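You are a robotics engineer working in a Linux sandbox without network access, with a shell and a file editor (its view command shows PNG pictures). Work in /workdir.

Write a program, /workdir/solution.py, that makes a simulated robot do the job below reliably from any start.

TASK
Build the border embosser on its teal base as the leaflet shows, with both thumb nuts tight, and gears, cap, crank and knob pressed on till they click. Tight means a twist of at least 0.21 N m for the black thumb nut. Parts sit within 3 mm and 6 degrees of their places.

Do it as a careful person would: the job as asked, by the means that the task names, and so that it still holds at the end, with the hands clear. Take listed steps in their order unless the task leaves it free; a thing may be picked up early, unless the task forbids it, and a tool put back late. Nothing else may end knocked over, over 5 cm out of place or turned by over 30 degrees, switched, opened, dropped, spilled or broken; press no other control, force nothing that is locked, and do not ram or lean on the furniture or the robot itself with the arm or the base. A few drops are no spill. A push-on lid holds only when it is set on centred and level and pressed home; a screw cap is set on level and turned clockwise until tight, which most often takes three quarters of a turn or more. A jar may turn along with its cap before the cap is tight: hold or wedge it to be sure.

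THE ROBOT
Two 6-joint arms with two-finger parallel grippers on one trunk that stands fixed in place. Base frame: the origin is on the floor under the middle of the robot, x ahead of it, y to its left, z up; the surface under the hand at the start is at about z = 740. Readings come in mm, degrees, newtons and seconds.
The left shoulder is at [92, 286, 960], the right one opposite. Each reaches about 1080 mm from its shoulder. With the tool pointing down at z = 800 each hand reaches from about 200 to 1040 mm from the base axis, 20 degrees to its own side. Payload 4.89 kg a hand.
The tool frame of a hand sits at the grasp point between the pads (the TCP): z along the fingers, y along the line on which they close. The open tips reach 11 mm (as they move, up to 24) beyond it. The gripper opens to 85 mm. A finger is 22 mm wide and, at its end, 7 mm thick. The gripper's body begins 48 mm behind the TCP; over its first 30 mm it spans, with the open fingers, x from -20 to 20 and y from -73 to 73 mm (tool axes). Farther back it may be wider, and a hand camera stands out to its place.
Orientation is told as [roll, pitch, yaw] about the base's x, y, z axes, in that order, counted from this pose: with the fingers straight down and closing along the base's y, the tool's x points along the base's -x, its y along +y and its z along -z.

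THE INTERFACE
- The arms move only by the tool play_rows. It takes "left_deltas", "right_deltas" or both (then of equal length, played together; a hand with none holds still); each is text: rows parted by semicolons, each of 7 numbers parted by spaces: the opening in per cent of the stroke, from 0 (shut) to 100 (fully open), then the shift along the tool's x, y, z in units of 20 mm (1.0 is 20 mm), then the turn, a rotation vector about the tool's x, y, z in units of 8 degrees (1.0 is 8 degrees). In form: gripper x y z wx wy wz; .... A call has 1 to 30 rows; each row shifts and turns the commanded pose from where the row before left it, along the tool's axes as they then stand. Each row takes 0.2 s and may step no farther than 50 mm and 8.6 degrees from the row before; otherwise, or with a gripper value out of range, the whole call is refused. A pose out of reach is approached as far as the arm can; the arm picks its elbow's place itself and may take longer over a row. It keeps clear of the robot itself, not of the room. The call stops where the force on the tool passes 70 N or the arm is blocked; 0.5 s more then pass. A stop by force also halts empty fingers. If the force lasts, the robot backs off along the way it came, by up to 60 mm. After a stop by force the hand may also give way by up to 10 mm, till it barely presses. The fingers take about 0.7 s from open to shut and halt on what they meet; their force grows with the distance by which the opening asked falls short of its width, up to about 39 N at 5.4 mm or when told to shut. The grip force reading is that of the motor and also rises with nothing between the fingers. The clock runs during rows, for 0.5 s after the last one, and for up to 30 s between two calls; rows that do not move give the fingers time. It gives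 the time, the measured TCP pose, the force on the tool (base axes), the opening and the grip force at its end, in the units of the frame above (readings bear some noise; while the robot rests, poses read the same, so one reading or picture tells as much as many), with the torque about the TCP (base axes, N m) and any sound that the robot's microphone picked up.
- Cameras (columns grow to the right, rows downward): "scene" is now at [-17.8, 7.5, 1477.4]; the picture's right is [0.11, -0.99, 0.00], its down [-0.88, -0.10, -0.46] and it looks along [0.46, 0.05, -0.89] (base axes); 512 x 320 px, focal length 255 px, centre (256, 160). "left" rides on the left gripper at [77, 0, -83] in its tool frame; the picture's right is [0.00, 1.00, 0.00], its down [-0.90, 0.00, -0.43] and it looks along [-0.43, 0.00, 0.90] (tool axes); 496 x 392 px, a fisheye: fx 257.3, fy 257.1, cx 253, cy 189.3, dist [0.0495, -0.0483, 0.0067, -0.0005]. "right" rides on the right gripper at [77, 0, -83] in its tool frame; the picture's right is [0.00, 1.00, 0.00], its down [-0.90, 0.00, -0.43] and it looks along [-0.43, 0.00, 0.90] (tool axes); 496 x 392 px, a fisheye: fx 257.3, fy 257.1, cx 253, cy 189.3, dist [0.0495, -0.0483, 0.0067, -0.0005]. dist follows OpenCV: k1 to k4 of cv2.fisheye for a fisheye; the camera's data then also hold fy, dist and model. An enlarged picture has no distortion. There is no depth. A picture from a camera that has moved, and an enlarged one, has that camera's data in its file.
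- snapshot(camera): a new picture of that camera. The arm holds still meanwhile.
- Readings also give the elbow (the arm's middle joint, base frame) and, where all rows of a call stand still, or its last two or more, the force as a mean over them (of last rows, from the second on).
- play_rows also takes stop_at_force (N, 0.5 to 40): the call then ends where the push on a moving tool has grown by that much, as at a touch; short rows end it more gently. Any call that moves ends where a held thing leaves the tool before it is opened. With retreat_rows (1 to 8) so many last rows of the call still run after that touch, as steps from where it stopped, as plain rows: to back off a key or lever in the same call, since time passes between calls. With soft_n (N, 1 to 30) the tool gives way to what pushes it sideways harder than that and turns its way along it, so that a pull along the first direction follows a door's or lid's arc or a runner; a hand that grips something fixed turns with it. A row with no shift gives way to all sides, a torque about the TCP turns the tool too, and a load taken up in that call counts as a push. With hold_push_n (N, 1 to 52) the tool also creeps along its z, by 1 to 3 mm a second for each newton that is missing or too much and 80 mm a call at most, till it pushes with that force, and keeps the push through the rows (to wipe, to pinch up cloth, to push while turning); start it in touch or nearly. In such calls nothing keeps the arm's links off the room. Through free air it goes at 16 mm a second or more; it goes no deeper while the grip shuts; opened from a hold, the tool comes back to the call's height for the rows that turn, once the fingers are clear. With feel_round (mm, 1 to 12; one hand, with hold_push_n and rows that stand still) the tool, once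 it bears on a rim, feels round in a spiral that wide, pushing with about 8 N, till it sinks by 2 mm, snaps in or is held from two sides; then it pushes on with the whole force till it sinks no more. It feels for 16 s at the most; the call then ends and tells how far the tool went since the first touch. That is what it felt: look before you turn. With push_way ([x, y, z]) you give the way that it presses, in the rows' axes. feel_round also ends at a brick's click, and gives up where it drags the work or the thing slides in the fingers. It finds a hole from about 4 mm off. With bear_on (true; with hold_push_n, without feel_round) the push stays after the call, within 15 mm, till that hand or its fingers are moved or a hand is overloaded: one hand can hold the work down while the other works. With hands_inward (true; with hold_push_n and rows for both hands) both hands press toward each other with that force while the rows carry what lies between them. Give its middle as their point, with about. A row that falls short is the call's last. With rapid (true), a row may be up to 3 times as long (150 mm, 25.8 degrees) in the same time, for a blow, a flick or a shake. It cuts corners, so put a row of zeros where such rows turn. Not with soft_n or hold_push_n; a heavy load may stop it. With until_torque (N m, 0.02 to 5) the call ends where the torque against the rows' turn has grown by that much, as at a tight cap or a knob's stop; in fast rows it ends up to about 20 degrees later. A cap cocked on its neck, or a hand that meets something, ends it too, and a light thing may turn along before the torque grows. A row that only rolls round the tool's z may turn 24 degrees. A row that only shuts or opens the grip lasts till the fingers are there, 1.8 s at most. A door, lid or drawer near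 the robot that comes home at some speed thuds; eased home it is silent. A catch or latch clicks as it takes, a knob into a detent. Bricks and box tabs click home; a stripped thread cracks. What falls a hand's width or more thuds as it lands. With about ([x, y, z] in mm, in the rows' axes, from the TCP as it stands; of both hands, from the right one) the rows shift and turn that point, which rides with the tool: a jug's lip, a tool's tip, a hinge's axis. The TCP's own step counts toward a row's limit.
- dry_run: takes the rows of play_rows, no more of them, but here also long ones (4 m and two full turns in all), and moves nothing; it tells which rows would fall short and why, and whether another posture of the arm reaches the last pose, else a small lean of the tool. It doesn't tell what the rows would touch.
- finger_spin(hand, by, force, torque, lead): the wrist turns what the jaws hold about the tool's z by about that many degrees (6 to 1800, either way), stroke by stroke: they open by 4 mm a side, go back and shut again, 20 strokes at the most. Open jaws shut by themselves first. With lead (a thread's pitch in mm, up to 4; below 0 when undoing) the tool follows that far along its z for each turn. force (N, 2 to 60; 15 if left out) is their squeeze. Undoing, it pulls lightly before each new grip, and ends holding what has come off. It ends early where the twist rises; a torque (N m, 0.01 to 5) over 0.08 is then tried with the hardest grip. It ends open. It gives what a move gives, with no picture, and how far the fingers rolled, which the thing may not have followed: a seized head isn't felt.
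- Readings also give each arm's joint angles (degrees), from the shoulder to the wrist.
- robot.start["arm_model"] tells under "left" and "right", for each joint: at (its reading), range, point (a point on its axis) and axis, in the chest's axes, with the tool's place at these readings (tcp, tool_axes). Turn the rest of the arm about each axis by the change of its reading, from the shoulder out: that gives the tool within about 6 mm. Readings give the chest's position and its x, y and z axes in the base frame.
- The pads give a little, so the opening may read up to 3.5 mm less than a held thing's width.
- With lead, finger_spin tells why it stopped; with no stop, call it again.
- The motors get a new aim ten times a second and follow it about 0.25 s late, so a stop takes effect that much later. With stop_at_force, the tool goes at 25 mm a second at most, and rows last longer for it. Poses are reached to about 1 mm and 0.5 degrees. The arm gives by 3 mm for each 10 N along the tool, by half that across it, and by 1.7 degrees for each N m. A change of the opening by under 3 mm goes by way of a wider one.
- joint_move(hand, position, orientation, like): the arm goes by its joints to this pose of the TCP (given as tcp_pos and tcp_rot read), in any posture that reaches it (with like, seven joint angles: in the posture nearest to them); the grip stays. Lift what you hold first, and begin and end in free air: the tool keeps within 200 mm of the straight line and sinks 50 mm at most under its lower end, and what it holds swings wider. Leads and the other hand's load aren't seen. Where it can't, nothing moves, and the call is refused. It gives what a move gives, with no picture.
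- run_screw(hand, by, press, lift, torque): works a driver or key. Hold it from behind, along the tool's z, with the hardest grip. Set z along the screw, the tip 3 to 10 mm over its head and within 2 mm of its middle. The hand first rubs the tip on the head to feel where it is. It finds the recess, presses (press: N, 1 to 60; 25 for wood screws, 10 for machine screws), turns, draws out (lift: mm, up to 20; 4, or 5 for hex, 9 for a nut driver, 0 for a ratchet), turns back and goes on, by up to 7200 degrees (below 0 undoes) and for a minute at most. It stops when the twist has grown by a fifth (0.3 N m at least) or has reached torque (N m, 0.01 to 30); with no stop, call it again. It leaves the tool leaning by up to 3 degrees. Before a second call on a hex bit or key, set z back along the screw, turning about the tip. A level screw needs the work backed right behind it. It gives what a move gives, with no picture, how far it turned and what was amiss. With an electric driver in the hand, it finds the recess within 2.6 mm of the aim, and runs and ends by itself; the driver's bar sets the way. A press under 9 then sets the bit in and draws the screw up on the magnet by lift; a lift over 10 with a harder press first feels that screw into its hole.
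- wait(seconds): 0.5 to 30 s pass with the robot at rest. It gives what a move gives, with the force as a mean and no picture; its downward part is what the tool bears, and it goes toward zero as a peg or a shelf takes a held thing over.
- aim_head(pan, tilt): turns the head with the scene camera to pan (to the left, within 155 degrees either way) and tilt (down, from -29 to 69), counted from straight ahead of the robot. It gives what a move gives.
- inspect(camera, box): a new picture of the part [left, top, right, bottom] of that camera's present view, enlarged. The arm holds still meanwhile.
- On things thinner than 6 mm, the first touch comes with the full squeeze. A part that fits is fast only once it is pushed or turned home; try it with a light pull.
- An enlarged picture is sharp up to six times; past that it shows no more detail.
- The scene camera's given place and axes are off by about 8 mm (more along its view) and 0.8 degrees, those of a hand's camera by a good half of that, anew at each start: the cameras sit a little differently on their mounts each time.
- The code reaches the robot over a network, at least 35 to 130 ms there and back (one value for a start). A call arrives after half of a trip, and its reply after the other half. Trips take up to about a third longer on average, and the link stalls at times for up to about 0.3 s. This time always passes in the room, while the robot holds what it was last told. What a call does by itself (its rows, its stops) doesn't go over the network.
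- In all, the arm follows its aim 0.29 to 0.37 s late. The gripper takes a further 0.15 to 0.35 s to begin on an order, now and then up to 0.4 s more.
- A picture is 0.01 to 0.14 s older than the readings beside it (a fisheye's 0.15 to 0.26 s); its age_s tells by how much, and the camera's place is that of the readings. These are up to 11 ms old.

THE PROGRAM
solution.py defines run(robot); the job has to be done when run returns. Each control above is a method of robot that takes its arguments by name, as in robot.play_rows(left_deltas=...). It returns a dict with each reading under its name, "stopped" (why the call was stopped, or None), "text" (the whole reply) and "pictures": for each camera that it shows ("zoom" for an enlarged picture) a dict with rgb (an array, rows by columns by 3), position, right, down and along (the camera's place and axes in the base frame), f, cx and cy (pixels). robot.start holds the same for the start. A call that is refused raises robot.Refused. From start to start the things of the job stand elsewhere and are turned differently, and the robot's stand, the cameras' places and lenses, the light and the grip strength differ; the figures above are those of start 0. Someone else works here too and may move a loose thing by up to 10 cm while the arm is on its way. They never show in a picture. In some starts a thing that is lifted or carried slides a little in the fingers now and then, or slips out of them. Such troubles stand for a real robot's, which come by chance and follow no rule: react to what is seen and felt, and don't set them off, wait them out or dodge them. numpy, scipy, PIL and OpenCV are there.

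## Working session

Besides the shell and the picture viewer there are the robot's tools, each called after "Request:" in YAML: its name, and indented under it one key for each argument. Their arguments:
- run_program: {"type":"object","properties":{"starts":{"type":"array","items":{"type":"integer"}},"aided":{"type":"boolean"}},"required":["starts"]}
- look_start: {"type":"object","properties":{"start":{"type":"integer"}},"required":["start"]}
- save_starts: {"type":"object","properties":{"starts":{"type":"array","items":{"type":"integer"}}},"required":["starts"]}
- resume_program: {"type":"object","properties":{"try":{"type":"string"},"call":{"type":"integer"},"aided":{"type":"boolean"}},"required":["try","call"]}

Start 0 reads:
clock: 0.0
left_tcp_pos: [630.3, 418.0, 994.1]
left_tcp_rot: [0.0, 0.0, 0.0]
left_contact_force: [-0.3, 0.2, -0.4]
left_torque: [0.02, -0.04, 0.0]
left_width: 85.0
left_gripper_force: 0.0
left_joint angles: [-13.4, 12.0, 0.0, 98.9, 110.9, 90.0, -13.4]
left_elbow: [148.5, 434.4, 1377.9]
right_tcp_pos: [661.2, -144.0, 1010.1]
right_tcp_rot: [0.0, 0.0, 0.0]
right_contact_force: [0.3, 0.2, -0.6]
right_torque: [-0.02, -0.04, -0.01]
right_width: 85.1
right_gripper_force: 0.0
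right_joint angles: [13.0, 23.3, 0.0, 81.2, 104.5, 90.0, 13.0]
right_elbow: [222.0, -373.5, 1348.6]
chest position: [-0.0, 0.0, 960.0]
chest axes: [[1.0, 0.0, 0.0], [0.0, 1.0, 0.0], [0.0, 0.0, 1.0]]
head pan, tilt: [6.3, 62.5]
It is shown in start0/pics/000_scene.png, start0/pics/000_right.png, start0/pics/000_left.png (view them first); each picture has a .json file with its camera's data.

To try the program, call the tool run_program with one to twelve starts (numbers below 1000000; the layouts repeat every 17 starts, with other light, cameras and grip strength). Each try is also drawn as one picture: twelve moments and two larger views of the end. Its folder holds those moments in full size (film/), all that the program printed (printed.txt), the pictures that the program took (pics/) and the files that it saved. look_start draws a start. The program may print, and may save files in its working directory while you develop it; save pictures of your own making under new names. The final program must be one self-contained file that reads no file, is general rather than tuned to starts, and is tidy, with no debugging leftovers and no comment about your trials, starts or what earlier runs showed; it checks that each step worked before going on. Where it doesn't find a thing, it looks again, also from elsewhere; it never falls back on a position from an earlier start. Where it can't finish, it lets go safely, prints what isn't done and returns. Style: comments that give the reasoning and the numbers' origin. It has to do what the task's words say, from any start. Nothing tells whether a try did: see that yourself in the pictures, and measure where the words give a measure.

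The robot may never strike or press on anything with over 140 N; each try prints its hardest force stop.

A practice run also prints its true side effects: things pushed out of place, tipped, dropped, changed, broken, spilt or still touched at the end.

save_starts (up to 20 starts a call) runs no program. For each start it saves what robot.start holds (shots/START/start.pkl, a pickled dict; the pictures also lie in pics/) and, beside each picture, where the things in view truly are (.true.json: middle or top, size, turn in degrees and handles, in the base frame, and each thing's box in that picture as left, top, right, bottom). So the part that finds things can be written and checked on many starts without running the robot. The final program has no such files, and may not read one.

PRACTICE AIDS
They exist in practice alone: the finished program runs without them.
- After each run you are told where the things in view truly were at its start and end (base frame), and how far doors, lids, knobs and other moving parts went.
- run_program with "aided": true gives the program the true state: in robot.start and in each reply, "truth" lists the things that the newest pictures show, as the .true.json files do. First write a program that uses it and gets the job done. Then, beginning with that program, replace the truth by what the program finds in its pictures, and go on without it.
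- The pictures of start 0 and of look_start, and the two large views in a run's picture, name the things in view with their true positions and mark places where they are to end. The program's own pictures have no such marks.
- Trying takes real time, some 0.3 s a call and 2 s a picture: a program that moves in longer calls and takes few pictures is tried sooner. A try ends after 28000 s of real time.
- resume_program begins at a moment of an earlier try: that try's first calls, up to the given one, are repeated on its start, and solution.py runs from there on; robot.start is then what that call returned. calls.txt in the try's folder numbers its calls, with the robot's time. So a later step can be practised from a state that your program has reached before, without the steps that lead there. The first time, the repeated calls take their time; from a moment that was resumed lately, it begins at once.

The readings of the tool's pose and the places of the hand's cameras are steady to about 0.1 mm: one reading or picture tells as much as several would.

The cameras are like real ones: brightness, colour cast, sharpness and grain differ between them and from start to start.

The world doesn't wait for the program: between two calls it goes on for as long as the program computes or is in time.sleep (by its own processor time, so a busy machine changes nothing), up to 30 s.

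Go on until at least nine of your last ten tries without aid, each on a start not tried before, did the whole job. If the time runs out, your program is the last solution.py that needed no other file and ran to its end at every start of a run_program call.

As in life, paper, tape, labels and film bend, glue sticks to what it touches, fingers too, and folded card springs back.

```bash
cd /workdir; ls -laR . | head -50; nproc; free -g; python3 -c "import cv2, numpy, scipy; print(cv2.__version__, numpy.__version__, scipy.__version__)"; for f in start0/pics/*.json; do echo $f; cat $f; echo; done
```

```text
.:
total 16
drwxr-xr-x  4 agent agent 4096 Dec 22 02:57 .
drwxr-xr-x 22 root  root  4096 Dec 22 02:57 ..
drwxr-xr-x  2 agent agent 4096 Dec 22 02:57 pics
drwxr-xr-x  3 agent agent 4096 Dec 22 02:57 start0

./pics:
total 8
drwxr-xr-x 2 agent agent 4096 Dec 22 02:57 .
drwxr-xr-x 4 agent agent 4096 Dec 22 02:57 ..

./start0:
total 12
drwxr-xr-x 3 agent agent 4096 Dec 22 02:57 .
drwxr-xr-x 4 agent agent 4096 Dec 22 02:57 ..
drwxr-xr-x 2 agent agent 4096 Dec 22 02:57 pics

./start0/pics:
total 776
drwxr-xr-x 2 agent agent   4096 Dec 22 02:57 .
drwxr-xr-x 3 agent agent   4096 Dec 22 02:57 ..
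-rw-r--r-- 1 agent agent    270 Jan  1  1970 000_left.json
-rw-r--r-- 1 agent agent 260074 Jan  1  1970 000_left.png
-rw-r--r-- 1 agent agent    268 Jan  1  1970 000_right.json
-rw-r--r-- 1 agent agent 258380 Jan  1  1970 000_right.png
-rw-r--r-- 1 agent agent    193 Jan  1  1970 000_scene.json
-rw-r--r-- 1 agent agent 247094 Jan  1  1970 000_scene.png
2
               total        used        free      shared  buff/cache   available
Mem:               3           0           3           0           0           3
Swap:              0           0           0
4.12.0 2.3.5 1.16.1
start0/pics/000_left.json
{"position": [553.3, 417.2, 1077.2], "right": [-0.0002, 1.0, -0.0003], "down": [0.902, 0.0003, 0.4316], "along": [0.4316, -0.0002, -0.902], "f": 257.3, "cx": 253.0, "cy": 189.3, "fy": 257.1, "dist": [0.0495, -0.0483, 0.0067, -0.0005], "model": "fisheye", "age_s": 0.215}
start0/pics/000_right.json
{"position": [583.6, -143.8, 1092.5], "right": [-0.0003, 1.0, 0.0], "down": [0.9022, 0.0003, 0.4315], "along": [0.4315, 0.0001, -0.9022], "f": 257.3, "cx": 253.0, "cy": 189.3, "fy": 257.1, "dist": [0.0495, -0.0483, 0.0067, -0.0005], "model": "fisheye", "age_s": 0.169}
start0/pics/000_scene.json
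{"position": [-17.8, 7.5, 1477.4], "right": [0.1098, -0.994, 0.0], "down": [-0.8815, -0.0974, -0.4621], "along": [0.4593, 0.0507, -0.8868], "f": 255.0, "cx": 256.0, "cy": 160.0, "age_s": 0.021}
```

View /workdir/start0/pics/000_scene.png

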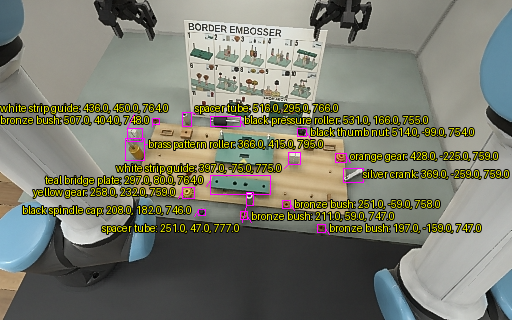

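View /workdir/start0/pics/000_right.png

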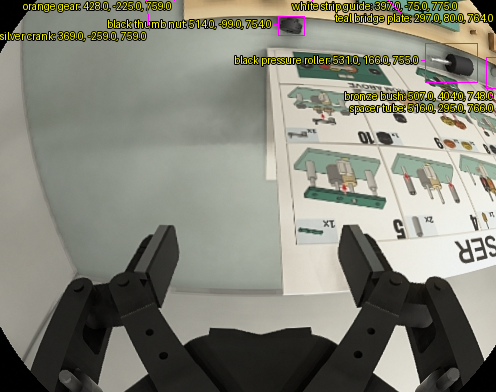

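View /workdir/start0/pics/000_left.png

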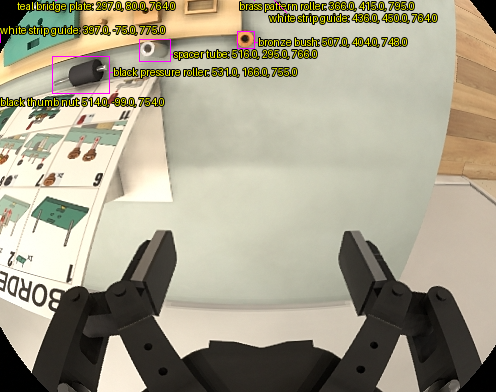

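Request:
save_starts:
  starts: [0,1,2,3,4,5,6,7,8,9,10,11,12,13,14,15,16]

```text
shots/0: start.pkl, pics/000_scene.true.json, pics/000_right.true.json, pics/000_left.true.json
shots/1: start.pkl, pics/000_scene.true.json, pics/000_right.true.json, pics/000_left.true.json
shots/2: start.pkl, pics/000_scene.true.json, pics/000_right.true.json, pics/000_left.true.json
shots/3: start.pkl, pics/000_scene.true.json, pics/000_right.true.json, pics/000_left.true.json
shots/4: start.pkl, pics/000_scene.true.json, pics/000_right.true.json, pics/000_left.true.json
shots/5: start.pkl, pics/000_scene.true.json, pics/000_right.true.json, pics/000_left.true.json
shots/6: start.pkl, pics/000_scene.true.json, pics/000_right.true.json, pics/000_left.true.json
shots/7: start.pkl, pics/000_scene.true.json, pics/000_right.true.json, pics/000_left.true.json
shots/8: start.pkl, pics/000_scene.true.json, pics/000_right.true.json, pics/000_left.true.json
shots/9: start.pkl, pics/000_scene.true.json, pics/000_right.true.json, pics/000_left.true.json
shots/10: start.pkl, pics/000_scene.true.json, pics/000_right.true.json, pics/000_left.true.json
shots/11: start.pkl, pics/000_scene.true.json, pics/000_right.true.json, pics/000_left.true.json
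shots/12: start.pkl, pics/000_scene.true.json, pics/000_right.true.json, pics/000_left.true.json
shots/13: start.pkl, pics/000_scene.true.json, pics/000_right.true.json, pics/000_left.true.json
shots/14: start.pkl, pics/000_scene.true.json, pics/000_right.true.json, pics/000_left.true.json
shots/15: start.pkl, pics/000_scene.true.json, pics/000_right.true.json, pics/000_left.true.json
shots/16: start.pkl, pics/000_scene.true.json, pics/000_right.true.json, pics/000_left.true.json
```

Request:
look_start:
  start: 1

```text
clock: 0.0
left_tcp_pos: [545.4, 130.1, 1078.8]
left_tcp_rot: [0.0, 0.0, 0.0]
left_contact_force: [-0.3, 0.2, -0.4]
left_torque: [-0.02, 0.01, -0.01]
left_width: 85.5
left_gripper_force: 0.0
left_joint angles: [17.1, 8.3, 0.0, 90.4, 98.8, 90.0, 17.2]
left_elbow: [116.4, 395.8, 1380.4]
right_tcp_pos: [555.4, -439.8, 1035.8]
right_tcp_rot: [0.0, 0.0, 0.0]
right_contact_force: [0.1, -1.0, 0.2]
right_torque: [0.01, -0.01, 0.01]
right_width: 85.4
right_gripper_force: 0.1
right_joint angles: [-18.0, 0.1, 0.0, 105.8, 105.8, 90.0, -18.0]
right_elbow: [64.0, -412.4, 1384.4]
chest position: [0.1, -0.0, 960.1]
chest axes: [[1.0, 0.0, 0.0], [0.0, 1.0, 0.0], [0.0, 0.0, 1.0]]
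head pan, tilt: [-3.9, 58.0]
pictures: runs/002_start1/pics/000_scene.png, runs/002_start1/pics/000_right.png, runs/002_start1/pics/000_left.png
```

```bash
cd /workdir; ls -R shots/0 runs; python3 -c "
import json
d=json.load(open('shots/0/pics/000_scene.true.json'))
print(type(d))
for t in (d if isinstance(d,list) else d.items()): print(t)
import pickle
s=pickle.load(open('shots/0/start.pkl','rb'))
for k,v in s.items():
    if k!='pictures': print(k,':',v)
"
```

```text
runs:
002_start1

runs/002_start1:
pics

runs/002_start1/pics:
000_left.json
000_left.png
000_right.json
000_right.png
000_scene.json
000_scene.png

shots/0:
pics
start.pkl

shots/0/pics:
000_left.json
000_left.png
000_left.true.json
000_right.json
000_right.png
000_right.true.json
000_scene.json
000_scene.png
000_scene.true.json
<class 'dict'>
('time_s', 0.0)
('things', [{'name': 'bronze bush', 'centre': [507.0, 404.0, 748.0], 'size': [21.0, 20.0, 15.0], 'yaw': 169.0, 'tilt': 10, 'foot_top_z': [738.0, 758.0], 'box': [152, 118, 159, 124]}, {'name': 'bronze bush', 'centre': [251.0, -59.0, 758.0], 'size': [21.0, 20.0, 15.0], 'yaw': -64.0, 'tilt': 0, 'foot_top_z': [751.0, 766.0], 'box': [282, 200, 290, 208]}, {'name': 'bronze bush', 'centre': [211.0, 59.0, 747.0], 'size': [21.0, 20.0, 15.0], 'yaw': -14.0, 'tilt': 0, 'foot_top_z': [740.0, 755.0], 'box': [240, 211, 247, 219]}, {'name': 'bronze bush', 'centre': [197.0, -159.0, 747.0], 'size': [21.0, 20.0, 15.0], 'yaw': -167.0, 'tilt': 0, 'foot_top_z': [740.0, 755.0], 'box': [317, 224, 325, 232]}, {'name': 'brass pattern roller', 'centre': [366.0, 415.0, 795.0], 'size': [31.0, 31.0, 111.0], 'yaw': -118.0, 'tilt': 0, 'foot_top_z': [740.0, 851.0], 'box': [125, 138, 144, 160]}, {'name': 'black pressure roller', 'centre': [531.0, 166.0, 755.0], 'size': [31.0, 31.0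, 102.0], 'yaw': 4.0, 'tilt': 90, 'foot_top_z': [734.0, 777.0], 'box': [210, 116, 240, 126]}, {'name': 'white strip guide', 'centre': [436.0, 450.0, 764.0], 'size': [30.0, 12.0, 49.0], 'yaw': -95.0, 'tilt': 0, 'foot_top_z': [740.0, 789.0], 'box': [127, 128, 142, 141]}, {'name': 'spacer tube', 'centre': [516.0, 295.0, 766.0], 'size': [18.0, 17.0, 52.0], 'yaw': -156.0, 'tilt': 0, 'foot_top_z': [740.0, 792.0], 'box': [182, 112, 191, 126]}, {'name': 'white strip guide', 'centre': [397.0, -75.0, 775.0], 'size': [30.0, 12.0, 49.0], 'yaw': 91.0, 'tilt': 0, 'foot_top_z': [751.0, 800.0], 'box': [288, 152, 300, 164]}, {'name': 'spacer tube', 'centre': [251.0, 47.0, 777.0], 'size': [18.0, 17.0, 52.0], 'yaw': -71.0, 'tilt': 0, 'foot_top_z': [751.0, 803.0], 'box': [246, 192, 253, 205]}, {'name': 'teal bridge plate', 'centre': [297.0, 80.0, 764.0], 'size': [172.0, 38.0, 10.0], 'yaw': -90.0, 'tilt': 0, 'foot_top_z': [759.0, 769.0], 'box': [210, 175, 270, 194]}, {'name': 'black thumb nut', 'centre': [514.0, -99.0, 754.0], 'size': [28.0, 28.0, 18.0], 'yaw': 76.0, 'tilt': 90, 'foot_top_z': [735.0, 774.0], 'box': [297, 128, 306, 136]}, {'name': 'orange gear', 'centre': [428.0, -225.0, 759.0], 'size': [35.0, 35.0, 16.0], 'yaw': -94.0, 'tilt': 0, 'foot_top_z': [751.0, 767.0], 'box': [335, 153, 346, 162]}, {'name': 'yellow gear', 'centre': [258.0, 232.0, 759.0], 'size': [35.0, 35.0, 16.0], 'yaw': 15.0, 'tilt': 0, 'foot_top_z': [751.0, 767.0], 'box': [182, 187, 194, 198]}, {'name': 'black spindle cap', 'centre': [208.0, 182.0, 746.0], 'size': [16.0, 16.0, 12.0], 'yaw': 63.0, 'tilt': 0, 'foot_top_z': [740.0, 752.0], 'box': [198, 209, 205, 215]}, {'name': 'silver crank', 'centre': [369.0, -259.0, 759.0], 'size': [67.0, 18.0, 41.0], 'yaw': 125.0, 'tilt': 6, 'foot_top_z': [735.0, 783.0], 'box': [343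, 168, 363, 182]}])
stopped : None
text : clock: 0.0
left_tcp_pos: [630.3, 418.0, 994.1]
left_tcp_rot: [0.0, 0.0, 0.0]
left_contact_force: [-0.3, 0.2, -0.4]
left_torque: [0.02, -0.04, 0.0]
left_width: 85.0
left_gripper_force: 0.0
left_joint angles: [-13.4, 12.0, 0.0, 98.9, 110.9, 90.0, -13.4]
left_elbow: [148.5, 434.4, 1377.9]
right_tcp_pos: [661.2, -144.0, 1010.1]
right_tcp_rot: [0.0, 0.0, 0.0]
right_contact_force: [0.3, 0.2, -0.6]
right_torque: [-0.02, -0.04, -0.01]
right_width: 85.1
right_gripper_force: 0.0
right_joint angles: [13.0, 23.3, 0.0, 81.2, 104.5, 90.0, 13.0]
right_elbow: [222.0, -373.5, 1348.6]
chest position: [-0.0, 0.0, 960.0]
chest axes: [[1.0, 0.0, 0.0], [0.0, 1.0, 0.0], [0.0, 0.0, 1.0]]
head pan, tilt: [6.3, 62.5]
clock : 0.0
left_tcp_pos : [630.3, 418.0, 994.1]
left_tcp_rot : [0.0, 0.0, 0.0]
left_contact_force : [-0.3, 0.2, -0.4]
left_torque : [0.02, -0.04, 0.0]
left_width : 85.0
left_gripper_force : 0.0
left_joint angles : [-13.4, 12.0, 0.0, 98.9, 110.9, 90.0, -13.4]
left_elbow : [148.5, 434.4, 1377.9]
right_tcp_pos : [661.2, -144.0, 1010.1]
right_tcp_rot : [0.0, 0.0, 0.0]
right_contact_force : [0.3, 0.2, -0.6]
right_torque : [-0.02, -0.04, -0.01]
right_width : 85.1
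right_gripper_force : 0.0
right_joint angles : [13.0, 23.3, 0.0, 81.2, 104.5, 90.0, 13.0]
right_elbow : [222.0, -373.5, 1348.6]
chest position : [-0.0, 0.0, 960.0]
chest axes : [[1.0, 0.0, 0.0], [0.0, 1.0, 0.0], [0.0, 0.0, 1.0]]
head pan, tilt : [6.3, 62.5]
arm_model : {'left': {'at': [-13.39, 11.97, 0.0, 98.93, 110.91, 90.0, -13.39], 'range': [[-170.0, 170.0], [-95.0, 112.0], [0.0, 0.0], [2.0, 164.0], [-66.0, 273.0], [-170.0, 170.0], [-175.0, 175.0]], 'point': [[60.0, 420.0, 0.0], [92.0, 285.8, 0.0], [92.0, 285.8, 0.0], [147.4, 433.6, 415.8], [503.6, 518.4, 275.9], [533.0, 394.9, 275.9], [630.3, 418.0, 175.9]], 'axis': [[0.0, 0.0, -1.0], [-0.2316, 0.9728, 0.0], [0.0, 0.0, 0.0], [-0.2316, 0.9728, 0.0], [0.2316, -0.9728, 0.0], [0.9728, 0.2316, 0.0001], [-0.0001, 0.0001, 1.0]], 'slides': [False, False, False, False, False, False, False], 'tcp': [630.3, 418.0, 33.9], 'tool_axes': [[-1.0, 0.0, -0.0001], [0.0, 1.0, -0.0001], [0.0001, -0.0001, -1.0]]}, 'right': {'at': [12.98, 23.33, 0.0, 81.15, 104.48, 90.0, 12.98], 'range': [[-170.0, 170.0], [-95.0, 112.0], [0.0, 0.0], [2.0, 164.0], [-66.0, 273.0], [-170.0, 170.0], [-175.0, 175.0]], 'point': [[60.0, -420.0, 0.0], [29.0, -285.5, 0.0], [29.0, -285.5, 0.0], [222.5, -375.4, 390.2], [592.3, -290.1, 292.2], [563.8, -166.4, 292.2], [661.2, -143.9, 192.2]], 'axis': [[0.0, 0.0, 1.0], [-0.2246, 0.9745, 0.0], [0.0, 0.0, 0.0], [-0.2246, 0.9745, 0.0], [0.2246, -0.9745, 0.0], [-0.9745, -0.2246, 0.0], [0.0, 0.0, -1.0]], 'slides': [False, False, False, False, False, False, False], 'tcp': [661.2, -143.9, 50.2], 'tool_axes': [[-1.0, 0.0, 0.0], [0.0, 1.0, 0.0], [0.0, 0.0, -1.0]]}}
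```

View /workdir/runs/002_start1/pics/000_scene.png

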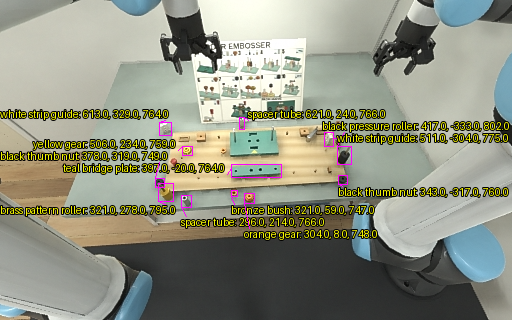

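```bash
cd /workdir; cat > solution.py <<'EOF'
def run(robot):
    for b in ([180,15,330,115],[183,35,258,82],[250,35,325,82],[183,70,258,117],[250,70,325,117],
              [120,105,220,170],[200,105,300,170],[280,110,380,175],[120,160,220,225],[200,160,300,225],[280,170,380,235]):
        r=robot.inspect(camera="scene", box=b)
        z=r["pictures"]["zoom"]
        print(b, {k:(v if k!='rgb' else v.shape) for k,v in z.items()})
    print(r["text"])
EOF
```

```text
(no output)
```

Request:
run_program:
  starts: [0]
  aided: true

```text
start 0: the program ran to its end; ended at 1 s after 11 calls; force stops 0; side effects: none; picture: runs/003_start0/film.png
truly, at the start (base frame, mm): bronze bush middle [507.0, 404.0, 748.0], turned 169.0 degrees; bronze bush middle [251.0, -59.0, 758.0], turned -64.0 degrees; bronze bush middle [211.0, 59.0, 747.0], turned -14.0 degrees; bronze bush middle [197.0, -159.0, 747.0], turned -167.0 degrees; brass pattern roller middle [366.0, 415.0, 795.0], turned -118.0 degrees; black pressure roller middle [531.0, 166.0, 755.0], turned 4.0 degrees; white strip guide middle [436.0, 450.0, 764.0], turned -95.0 degrees; spacer tube middle [516.0, 295.0, 766.0], turned -156.0 degrees; white strip guide middle [397.0, -75.0, 775.0], turned 91.0 degrees; spacer tube middle [251.0, 47.0, 777.0], turned -71.0 degrees; teal bridge plate middle [297.0, 80.0, 764.0], turned -90.0 degrees; black thumb nut middle [514.0, -99.0, 754.0], turned 76.0 degrees; orange gear middle [428.0, -225.0, 759.0], turned -94.0 degrees; yellow gear middle [258.0, 232.0, 759.0], turned 15.0 degrees; black spindle cap middle [208.0, 182.0, 746.0], turned 63.0 degrees; silver crank middle [369.0, -259.0, 759.0], turned 125.0 degrees
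truly, at the end (base frame, mm): bronze bush middle [507.0, 404.0, 748.0], turned 169.0 degrees; bronze bush middle [251.0, -59.0, 758.0], turned -64.0 degrees; bronze bush middle [211.0, 59.0, 747.0], turned -14.0 degrees; bronze bush middle [197.0, -159.0, 747.0], turned -167.0 degrees; brass pattern roller middle [366.0, 415.0, 795.0], turned -118.0 degrees; black pressure roller middle [531.0, 166.0, 755.0], turned 4.0 degrees; white strip guide middle [436.0, 450.0, 764.0], turned -95.0 degrees; spacer tube middle [516.0, 295.0, 766.0], turned -156.0 degrees; white strip guide middle [397.0, -75.0, 775.0], turned 91.0 degrees; spacer tube middle [251.0, 47.0, 777.0], turned -71.0 degrees; teal bridge plate middle [297.0, 80.0, 764.0], turned -90.0 degrees; black thumb nut middle [514.0, -99.0, 754.0], turned 76.0 degrees; orange gear middle [428.0, -225.0, 759.0], turned -94.0 degrees; yellow gear middle [258.0, 232.0, 759.0], turned 15.0 degrees; black spindle cap middle [208.0, 182.0, 746.0], turned 63.0 degrees; silver crank middle [369.0, -259.0, 759.0], turned 125.0 degrees
-17.8,    7.5, 1477.4]), 'right': array([ 0.1098, -0.994 ,  0.    ]), 'down': array([-0.8815, -0.0974, -0.4621]), 'along': array([ 0.4593,  0.0507, -0.8868]), 'f': 1736.5, 'cx': 41.5, 'cy': 851.1, 'age_s': 0.028, 'rgb': (320, 512, 3)}
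[183, 70, 258, 117] {'position': array([ -17.8,    7.5, 1477.4]), 'right': array([ 0.1098, -0.994 ,  0.    ]), 'down': array([-0.8815, -0.0973, -0.4621]), 'along': array([ 0.4593,  0.0507, -0.8868]), 'f': 1736.5, 'cx': 497.7, 'cy': 612.8, 'age_s': 0.042, 'rgb': (320, 512, 3)}
[250, 70, 325, 117] {'position': array([ -17.8,    7.5, 1477.4]), 'right': array([ 0.1098, -0.994 ,  0.    ]), 'down': array([-0.8815, -0.0973, -0.4621]), 'along': array([ 0.4593,  0.0507, -0.8868]), 'f': 1736.5, 'cx': 41.5, 'cy': 612.8, 'age_s': 0.032, 'rgb': (320, 512, 3)}
[120, 105, 220, 170] {'position': array([ -17.8,    7.5, 1477.4]), 'right': array([ 0.1098, -0.994 ,  0.    ]), 'down': array([-0.8815, -0.0974, -0.4621]), 'along': array([ 0.4593,  0.0507, -0.8868]), 'f': 1255.6, 'cx': 679.4, 'cy': 270.8, 'age_s': 0.022, 'rgb': (320, 512, 3)}
[200, 105, 300, 170] {'position': array([ -17.8,    7.5, 1477.4]), 'right': array([ 0.1098, -0.994 ,  0.    ]), 'down': array([-0.8815, -0.0973, -0.4621]), 'along': array([ 0.4593,  0.0507, -0.8868]), 'f': 1255.6, 'cx': 285.5, 'cy': 270.8, 'age_s': 0.045, 'rgb': (320, 512, 3)}
[280, 110, 380, 175] {'position': array([ -17.8,    7.5, 1477.4]), 'right': array([ 0.1098, -0.994 ,  0.    ]), 'down': array([-0.8815, -0.0973, -0.4621]), 'along': array([ 0.4593,  0.0507, -0.8868]), 'f': 1255.6, 'cx': -108.3, 'cy': 246.2, 'age_s': 0.035, 'rgb': (320, 512, 3)}
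[120, 160, 220, 225] {'position': array([ -17.8,    7.5, 1477.4]), 'right': array([ 0.1098, -0.994 ,  0.    ]), 'down': array([-0.8815, -0.0973, -0.4621]), 'along': array([ 0.4593,  0.0507, -0.8868]), 'f': 1255.6, 'cx': 679.4, 'cy': 0.0, 'age_s': 0.038, 'rgb': (320, 512, 3)}
[200, 160, 300, 225] {'position': array([ -17.8,    7.5, 1477.4]), 'right': array([ 0.1098, -0.994 ,  0.    ]), 'down': array([-0.8815, -0.0973, -0.4621]), 'along': array([ 0.4593,  0.0507, -0.8868]), 'f': 1255.6, 'cx': 285.5, 'cy': 0.0, 'age_s': 0.039, 'rgb': (320, 512, 3)}
[280, 170, 380, 235] {'position': array([ -17.8,    7.5, 1477.4]), 'right': array([ 0.1098, -0.994 ,  0.    ]), 'down': array([-0.8815, -0.0973, -0.4621]), 'along': array([ 0.4593,  0.0507, -0.8868]), 'f': 1255.6, 'cx': -108.3, 'cy': -49.2, 'age_s': 0.052, 'rgb': (320, 512, 3)}
4.92 times; it has an f, cx and cy of its own
```

```bash
cd /workdir; ls -R runs/003_start0; cat runs/003_start0/calls.txt; mkdir -p tmp; cat > mont.py <<'EOF'
import sys, cv2, numpy as np
def mont(files, out, cols=2, scale=1.0):
    ims=[cv2.imread(f) if isinstance(f,str) else f for f in files]
    ims=[cv2.resize(i,None,fx=scale,fy=scale,interpolation=cv2.INTER_CUBIC) for i in ims]
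    h=max(i.shape[0] for i in ims); w=max(i.shape[1] for i in ims)
    rows=(len(ims)+cols-1)//cols
    M=np.zeros((rows*h,cols*w,3),np.uint8)
    for k,i in enumerate(ims):
        M[k//cols*h:k//cols*h+i.shape[0],k%cols*w:k%cols*w+i.shape[1]]=i
    cv2.imwrite(out,M)
if __name__=='__main__':
    mont(sys.argv[4:],sys.argv[1],int(sys.argv[2]),float(sys.argv[3]))
EOF
cd runs/003_start0/pics; python3 /workdir/mont.py /workdir/tmp/a.png 2 1.6 00[2-5]*zoom.png;  python3 /workdir/mont.py /workdir/tmp/b.png 3 1.2 00[6-9]*zoom.png 01*zoom.png
```

```text
runs/003_start0:
calls.txt
film
film.png
pics
printed.txt
solution.py

runs/003_start0/film:
00_0s.png
01_0s.png
02_0s.png
03_0s.png
04_0s.png
05_0s.png
06_1s.png
07_1s.png
08_1s.png
09_1s.png
10_1s.png
11_1s.png

runs/003_start0/pics:
000_left.json
000_left.png
000_right.json
000_right.png
000_scene.json
000_scene.png
001_zoom.json
001_zoom.png
002_zoom.json
002_zoom.png
003_zoom.json
003_zoom.png
004_zoom.json
004_zoom.png
005_zoom.json
005_zoom.png
006_zoom.json
006_zoom.png
007_zoom.json
007_zoom.png
008_zoom.json
008_zoom.png
009_zoom.json
009_zoom.png
010_zoom.json
010_zoom.png
011_zoom.json
011_zoom.png
1 0.1 s inspect
2 0.1 s inspect
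3 0.2 s inspect
4 0.3 s inspect
5 0.4 s inspect
6 0.5 s inspect
7 0.6 s inspect
8 0.7 s inspect
9 0.8 s inspect
10 0.8 s inspect
11 0.9 s inspect
```

View /workdir/tmp/a.png

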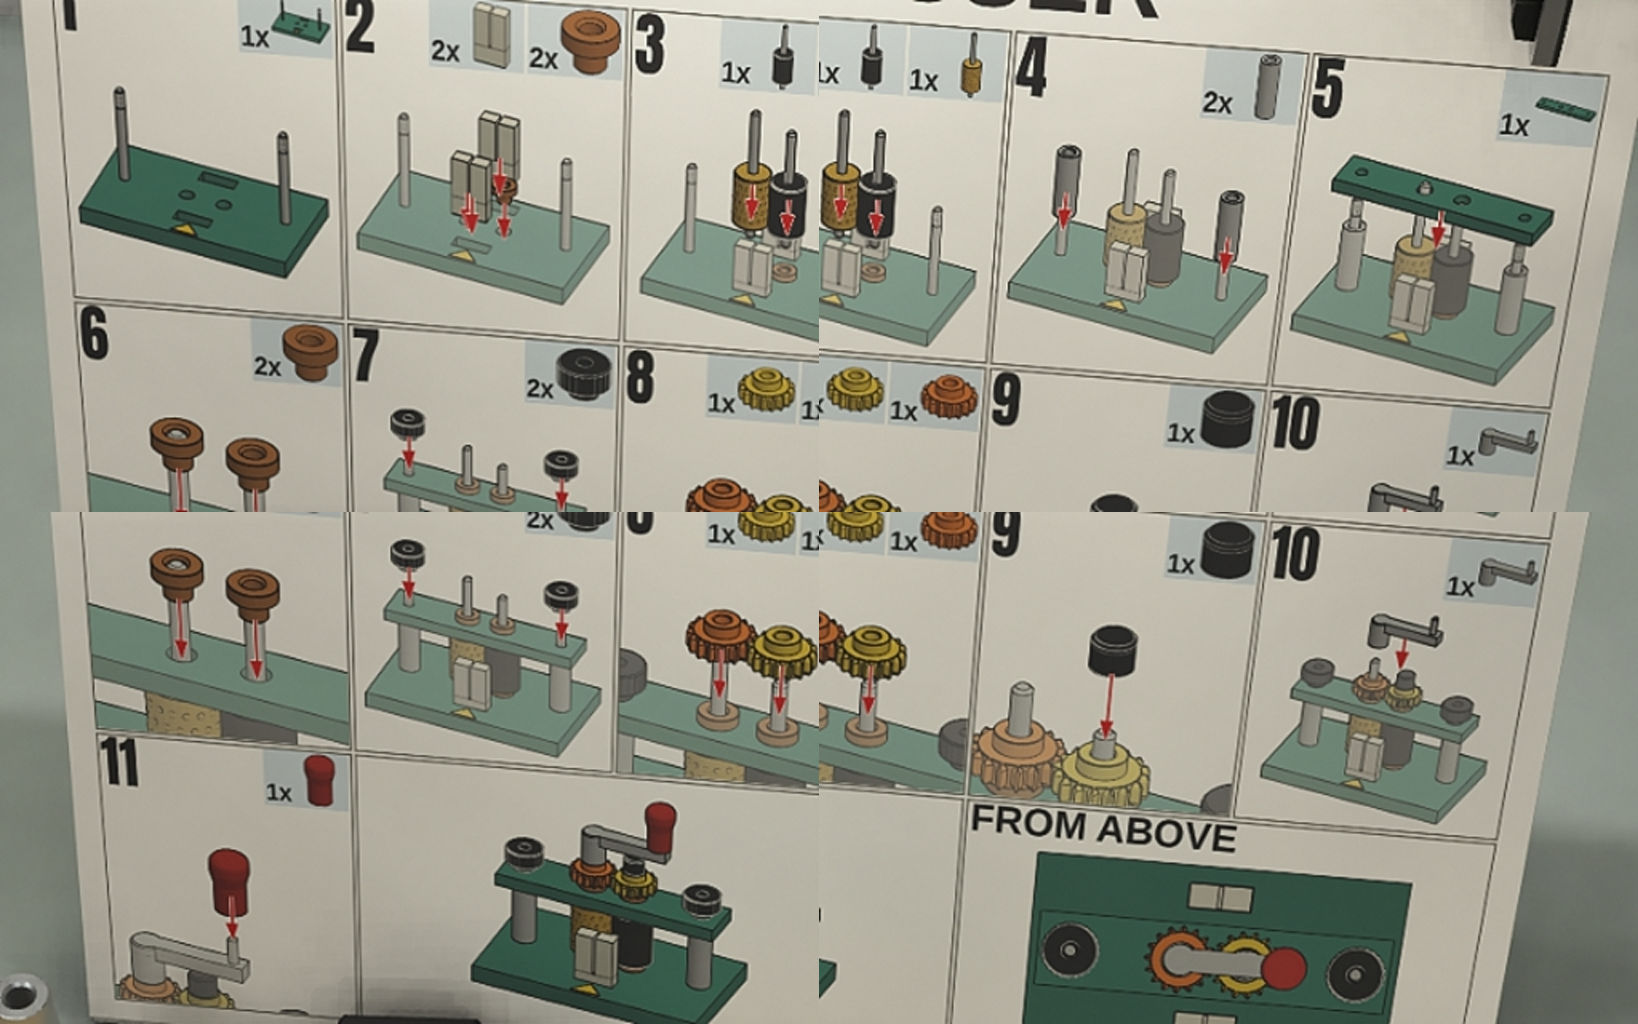

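View /workdir/tmp/b.png

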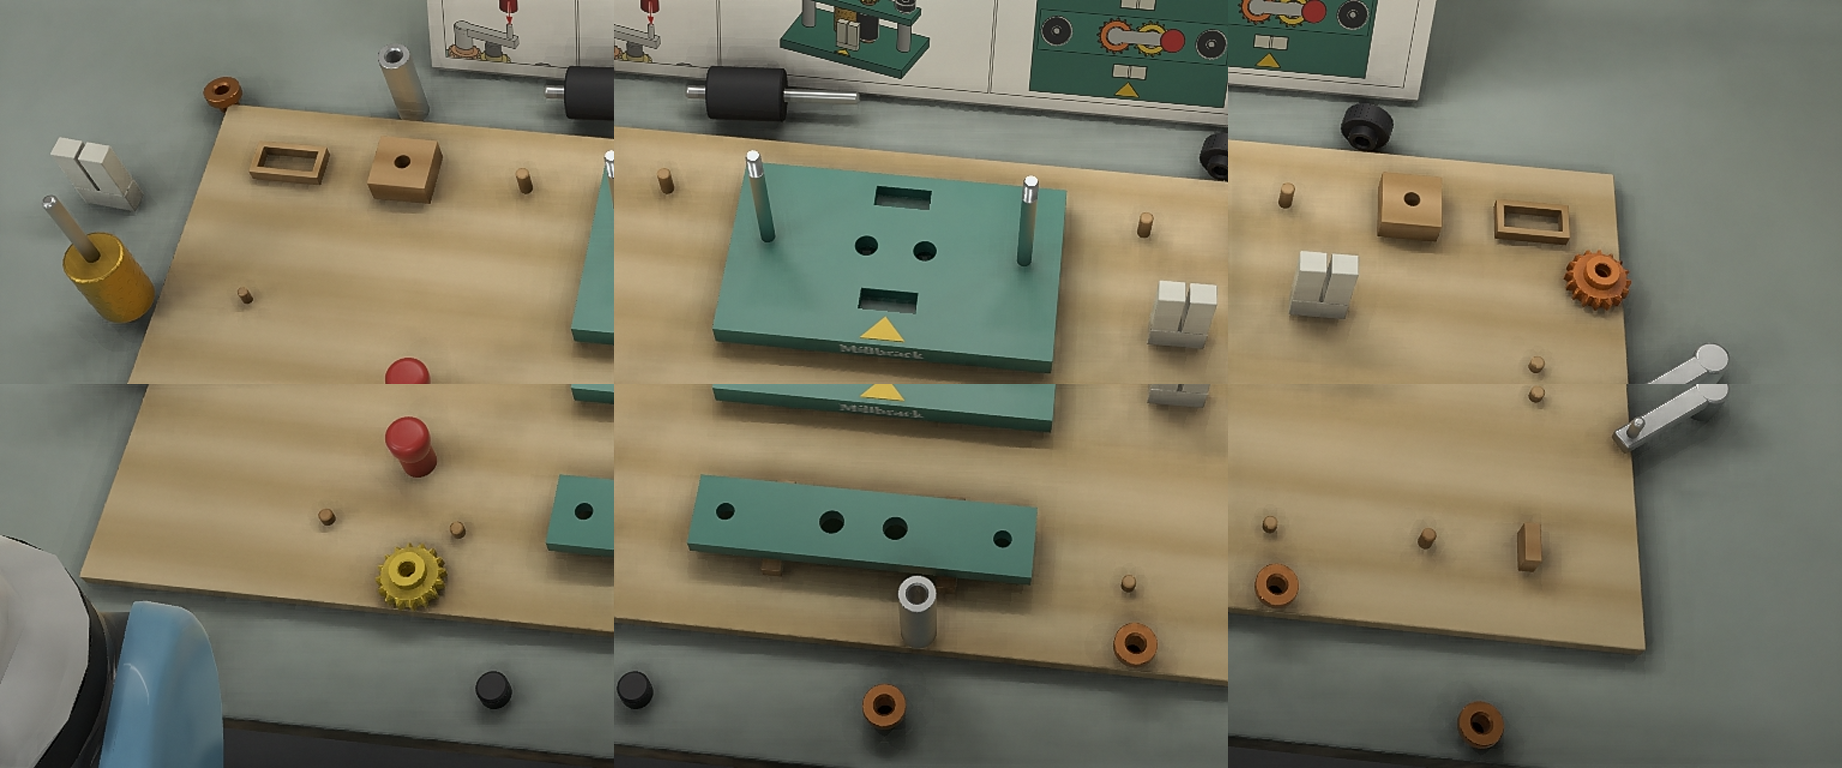

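```bash
cd /workdir; python3 -c "
import json,collections
by=collections.defaultdict(list)
for s in range(17):
    seen={}
    for c in ['scene','left','right']:
        d=json.load(open(f'shots/{s}/pics/000_{c}.true.json'))
        for k in d:
            if k not in('time_s','things'): print(k,d[k])
        for t in d['things']:
            seen[(t['name'],tuple(t.get('centre',t.get('top',[]))))]=t
    print(s,len(seen),end='; ')
    for t in seen.values(): by[t['name']].append((s,t))
print()
for n,l in by.items():
    print(n, l[0][1]['size'], set(k for s,t in l for k in t))
    print('   '+' | '.join('%d: %d %d %d y%d t%d'%(s,*t['centre'],t['yaw'],t['tilt']) for s,t in l))
"
```

```text
0 16; 1 16; 2 16; 3 16; 4 16; 5 16; 6 16; 7 16; 8 16; 9 16; 10 16; 11 16; 12 16; 13 16; 14 16; 15 16; 16 16; 
bronze bush [21.0, 20.0, 15.0] {'name', 'foot_top_z', 'centre', 'yaw', 'tilt', 'box', 'size'}
   0: 507 404 748 y169 t10 | 0: 251 -59 758 y-64 t0 | 0: 211 59 747 y-14 t0 | 0: 197 -159 747 y-167 t0 | 1: 321 59 747 y120 t0 | 1: 605 -373 747 y-179 t0 | 1: 491 96 758 y-90 t0 | 1: 509 -347 748 y-96 t9 | 2: 628 303 747 y-36 t0 | 2: 406 -359 747 y-178 t0 | 2: 397 118 758 y-177 t0 | 2: 616 -174 747 y-24 t0 | 3: 549 341 758 y81 t0 | 3: 467 -278 747 y-93 t0 | 3: 282 280 750 y116 t90 | 3: 350 -215 758 y-73 t0 | 4: 643 314 747 y129 t0 | 4: 811 -371 747 y-18 t0 | 4: 594 338 747 y61 t0 | 4: 657 -243 758 y38 t0 | 5: 193 -52 747 y119 t0 | 5: 513 -62 747 y131 t0 | 5: 193 141 747 y-175 t0 | 5: 440 -181 758 y12 t0 | 6: 285 23 748 y-162 t10 | 6: 305 -255 758 y57 t0 | 6: 367 131 758 y46 t0 | 6: 470 -187 758 y18 t0 | 7: 251 36 747 y105 t0 | 7: 273 118 747 y-24 t0 | 7: 561 296 748 y-26 t63 | 7: 406 -324 747 y-175 t0 | 8: 616 174 747 y34 t0 | 8: 551 -256 747 y4 t0 | 8: 568 430 747 y-111 t0 | 8: 446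 -167 758 y89 t0 | 9: 297 -167 747 y30 t0 | 9: 590 -290 758 y176 t0 | 9: 350 -6 758 y6 t0 | 9: 467 -221 758 y146 t0 | 10: 578 353 747 y-115 t0 | 10: 546 50 747 y-2 t0 | 10: 545 277 747 y-105 t0 | 10: 583 -242 748 y-144 t63 | 11: 426 48 758 y-59 t0 | 11: 511 -201 749 y-78 t73 | 11: 450 92 758 y-104 t0 | 11: 348 -289 758 y109 t0 | 12: 425 198 758 y-165 t0 | 12: 201 122 747 y-18 t180 | 12: 369 237 758 y-14 t0 | 12: 446 -271 747 y155 t0 | 13: 258 -230 758 y-165 t0 | 13: 311 -203 758 y-147 t0 | 13: 239 321 747 y119 t0 | 13: 489 -220 758 y-142 t0 | 14: 312 -37 747 y-167 t0 | 14: 344 36 758 y40 t0 | 14: 610 324 747 y56 t0 | 14: 312 -130 747 y12 t180 | 15: 362 -126 758 y20 t0 | 15: 213 31 747 y-60 t0 | 15: 509 117 748 y-91 t10 | 15: 468 -225 758 y150 t0 | 16: 372 248 758 y-5 t0 | 16: 468 -220 758 y-54 t0 | 16: 281 184 747 y116 t0 | 16: 304 -283 758 y137 t0
brass pattern roller [31.0, 31.0, 111.0] {'name', 'foot_top_z', 'centre', 'yaw', 'tilt', 'box', 'size'}
   0: 366 415 795 y-118 t0 | 1: 321 278 795 y-16 t0 | 2: 469 330 795 y-137 t0 | 3: 561 278 795 y41 t0 | 4: 509 241 795 y113 t0 | 5: 379 326 795 y-84 t0 | 6: 558 -61 795 y82 t0 | 7: 496 154 806 y143 t0 | 8: 427 250 806 y-7 t0 | 9: 328 258 795 y66 t0 | 10: 673 210 806 y-141 t0 | 11: 285 245 806 y-136 t0 | 12: 289 266 806 y-140 t0 | 13: 387 331 795 y118 t0 | 14: 308 137 795 y169 t0 | 15: 412 444 795 y128 t0 | 16: 492 257 806 y97 t0
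black pressure roller [31.0, 31.0, 102.0] {'name', 'foot_top_z', 'centre', 'yaw', 'tilt', 'box', 'size'}
   0: 531 166 755 y4 t90 | 1: 417 -333 802 y-12 t0 | 2: 326 20 791 y-21 t0 | 3: 451 -134 802 y-116 t0 | 4: 592 -240 802 y-30 t0 | 5: 407 -299 766 y-22 t90 | 6: 523 -453 755 y-178 t90 | 7: 251 -193 791 y113 t0 | 8: 612 -34 791 y-154 t0 | 9: 614 59 791 y80 t0 | 10: 667 -161 802 y-60 t0 | 11: 334 -401 791 y-132 t0 | 12: 341 -67 802 y-10 t0 | 13: 401 -370 791 y147 t0 | 14: 502 -238 802 y-170 t0 | 15: 252 -304 755 y4 t90 | 16: 403 -172 802 y-34 t0
white strip guide [30.0, 12.0, 49.0] {'name', 'foot_top_z', 'centre', 'yaw', 'tilt', 'box', 'size'}
   0: 436 450 764 y-95 t0 | 0: 397 -75 775 y91 t0 | 1: 613 329 764 y-61 t0 | 1: 511 -304 775 y-174 t0 | 2: 306 130 764 y121 t0 | 2: 585 -262 775 y-56 t0 | 3: 340 446 764 y-156 t0 | 3: 261 20 764 y30 t0 | 4: 836 219 764 y61 t0 | 4: 716 -242 775 y88 t0 | 5: 430 237 775 y-112 t0 | 5: 513 -182 764 y85 t0 | 6: 404 217 775 y6 t0 | 6: 530 -194 775 y39 t0 | 7: 413 380 764 y123 t0 | 7: 253 2 746 y-102 t90 | 8: 353 195 775 y-100 t0 | 8: 509 -312 746 y-157 t90 | 9: 430 188 775 y94 t0 | 9: 435 -301 775 y-42 t0 | 10: 809 197 775 y180 t0 | 10: 808 -310 764 y-127 t0 | 11: 316 99 775 y42 t0 | 11: 200 -297 764 y-47 t0 | 12: 210 250 764 y9 t0 | 12: 496 -29 775 y4 t0 | 13: 344 260 775 y66 t0 | 13: 449 -180 775 y-165 t0 | 14: 456 288 775 y115 t0 | 14: 621 -190 764 y-100 t0 | 15: 291 448 764 y159 t0 | 15: 264 -88 775 y12 t0 | 16: 349 197 775 y-134 t0 | 16: 330 -172 775 y162 t0
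spacer tube [18.0, 17.0, 52.0] {'name', 'foot_top_z', 'centre', 'yaw', 'tilt', 'box', 'size'}
   0: 516 295 766 y-156 t0 | 0: 251 47 777 y-71 t0 | 1: 296 214 766 y25 t0 | 1: 621 24 766 y-80 t0 | 2: 393 171 777 y-168 t0 | 2: 565 -372 749 y174 t90 | 3: 386 398 777 y-156 t0 | 3: 460 -39 777 y177 t0 | 4: 719 316 766 y151 t0 | 4: 529 -141 766 y0 t0 | 5: 474 335 749 y7 t90 | 5: 248 53 777 y12 t0 | 6: 562 42 766 y-12 t0 | 6: 247 -343 766 y-86 t0 | 7: 379 324 777 y76 t0 | 7: 550 -134 777 y-36 t0 | 8: 483 258 777 y-100 t0 | 8: 474 -274 749 y166 t90 | 9: 627 151 758 y-141 t66 | 9: 631 -260 749 y88 t90 | 10: 565 321 749 y80 t90 | 10: 565 -93 749 y85 t90 | 11: 233 -64 766 y24 t0 | 11: 206 -146 749 y95 t90 | 12: 517 281 766 y-13 t0 | 12: 409 -187 777 y-68 t0 | 13: 482 310 766 y20 t0 | 13: 500 120 777 y151 t0 | 14: 404 287 777 y-64 t0 | 14: 614 -259 766 y167 t0 | 15: 411 316 777 y-62 t0 | 15: 266 -120 777 y-174 t0 | 16: 400 118 777 y68 t0 | 16: 381 -277 777 y-78 t0
teal bridge plate [172.0, 38.0, 10.0] {'name', 'foot_top_z', 'centre', 'yaw', 'tilt', 'box', 'size'}
   0: 297 80 764 y-90 t0 | 1: 397 -20 764 y-90 t0 | 2: 397 -20 764 y-90 t0 | 3: 347 80 764 y-90 t0 | 4: 597 -20 764 y-90 t0 | 5: 297 -20 764 y-90 t0 | 6: 347 -70 764 y-90 t0 | 7: 347 30 764 y-90 t0 | 8: 397 80 764 y-90 t0 | 9: 397 -20 764 y-90 t0 | 10: 647 30 764 y-90 t0 | 11: 297 -70 764 y-90 t0 | 12: 297 80 764 y-90 t0 | 13: 297 -20 764 y-90 t0 | 14: 397 -20 764 y-90 t0 | 15: 297 80 764 y-90 t0 | 16: 347 -20 764 y-90 t0
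black thumb nut [28.0, 28.0, 18.0] {'name', 'foot_top_z', 'centre', 'yaw', 'tilt', 'box', 'size'}
   0: 514 -99 754 y76 t90 | 1: 378 319 749 y-169 t0 | 1: 343 -317 760 y-58 t0 | 2: 380 223 760 y-38 t0 | 2: 659 -299 749 y29 t0 | 3: 342 -107 760 y-148 t0 | 3: 562 45 751 y-102 t18 | 4: 507 -31 749 y8 t0 | 4: 797 -194 760 y-88 t0 | 5: 482 153 760 y170 t0 | 5: 210 -282 749 y-127 t0 | 6: 464 -262 760 y103 t0 | 6: 577 -316 749 y-143 t0 | 7: 274 219 754 y88 t90 | 7: 562 79 751 y-56 t18 | 8: 318 376 749 y-70 t0 | 8: 323 -200 749 y-47 t0 | 9: 321 182 749 y12 t0 | 9: 511 133 760 y-121 t0 | 10: 573 -4 749 y-48 t0 | 10: 869 -112 754 y-90 t90 | 11: 360 272 749 y-103 t0 | 11: 400 -242 760 y-54 t0 | 12: 405 363 760 y159 t0 | 12: 346 -257 754 y5 t90 | 13: 557 225 749 y164 t0 | 13: 231 118 751 y-4 t17 | 14: 315 286 749 y30 t0 | 14: 530 -176 760 y136 t0 | 15: 266 313 760 y70 t0 | 15: 415 -256 749 y-69 t0 | 16: 455 328 749 y-2 t0 | 16: 262 74 749 y-43 t0
orange gear [35.0, 35.0, 16.0] {'name', 'foot_top_z', 'centre', 'yaw', 'tilt', 'box', 'size'}
   0: 428 -225 759 y-94 t0 | 1: 304 8 748 y11 t0 | 2: 317 -56 748 y-19 t0 | 3: 261 -51 748 y7 t0 | 4: 836 -286 748 y28 t0 | 5: 388 -194 759 y-151 t0 | 6: 380 -396 756 y20 t38 | 7: 253 -99 748 y-145 t0 | 8: 332 132 755 y-14 t28 | 9: 317 48 748 y-125 t0 | 10: 703 -268 759 y-6 t0 | 11: 427 -364 759 y-146 t0 | 12: 221 -62 748 y137 t0 | 13: 211 -112 748 y-37 t0 | 14: 613 -124 755 y-164 t27 | 15: 223 135 748 y51 t0 | 16: 255 13 748 y127 t0
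yellow gear [35.0, 35.0, 16.0] {'name', 'foot_top_z', 'centre', 'yaw', 'tilt', 'box', 'size'}
   0: 258 232 759 y15 t0 | 1: 506 234 759 y174 t0 | 2: 508 176 759 y104 t0 | 3: 271 370 748 y-38 t0 | 4: 515 310 748 y-147 t0 | 5: 396 119 759 y-159 t0 | 6: 479 116 759 y131 t0 | 7: 335 387 748 y-85 t0 | 8: 508 207 759 y-96 t0 | 9: 538 351 748 y-106 t0 | 10: 747 337 759 y72 t0 | 11: 236 101 756 y178 t38 | 12: 553 393 748 y27 t0 | 13: 212 23 748 y-14 t0 | 14: 480 342 748 y132 t0 | 15: 387 218 759 y93 t0 | 16: 362 290 759 y-93 t0
black spindle cap [16.0, 16.0, 12.0] {'name', 'foot_top_z', 'centre', 'yaw', 'tilt', 'box', 'size'}
   0: 208 182 746 y63 t0 | 1: 505 357 746 y70 t0 | 2: 306 233 746 y-47 t0 | 3: 250 210 746 y43 t0 | 4: 853 259 746 y-29 t0 | 5: 483 220 757 y-105 t0 | 6: 293 183 757 y178 t0 | 7: 455 265 757 y172 t0 | 8: 516 397 757 y162 t0 | 9: 444 276 757 y100 t0 | 10: 679 424 746 y54 t0 | 11: 203 -107 746 y106 t180 | 12: 335 394 757 y-91 t0 | 13: 291 158 757 y73 t0 | 14: 426 173 757 y-116 t0 | 15: 273 390 757 y-32 t0 | 16: 545 117 757 y-127 t0
silver crank [67.0, 18.0, 41.0] {'name', 'foot_top_z', 'centre', 'yaw', 'tilt', 'box', 'size'}
   0: 369 -259 759 y125 t6
```

```bash
cd /workdir; python3 mont.py tmp/a.png 3 1.25 shots/{1,2,3,4,5,6,7,8,9,10,11,12}/pics/000_scene.png
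```

```text
(no output)
```

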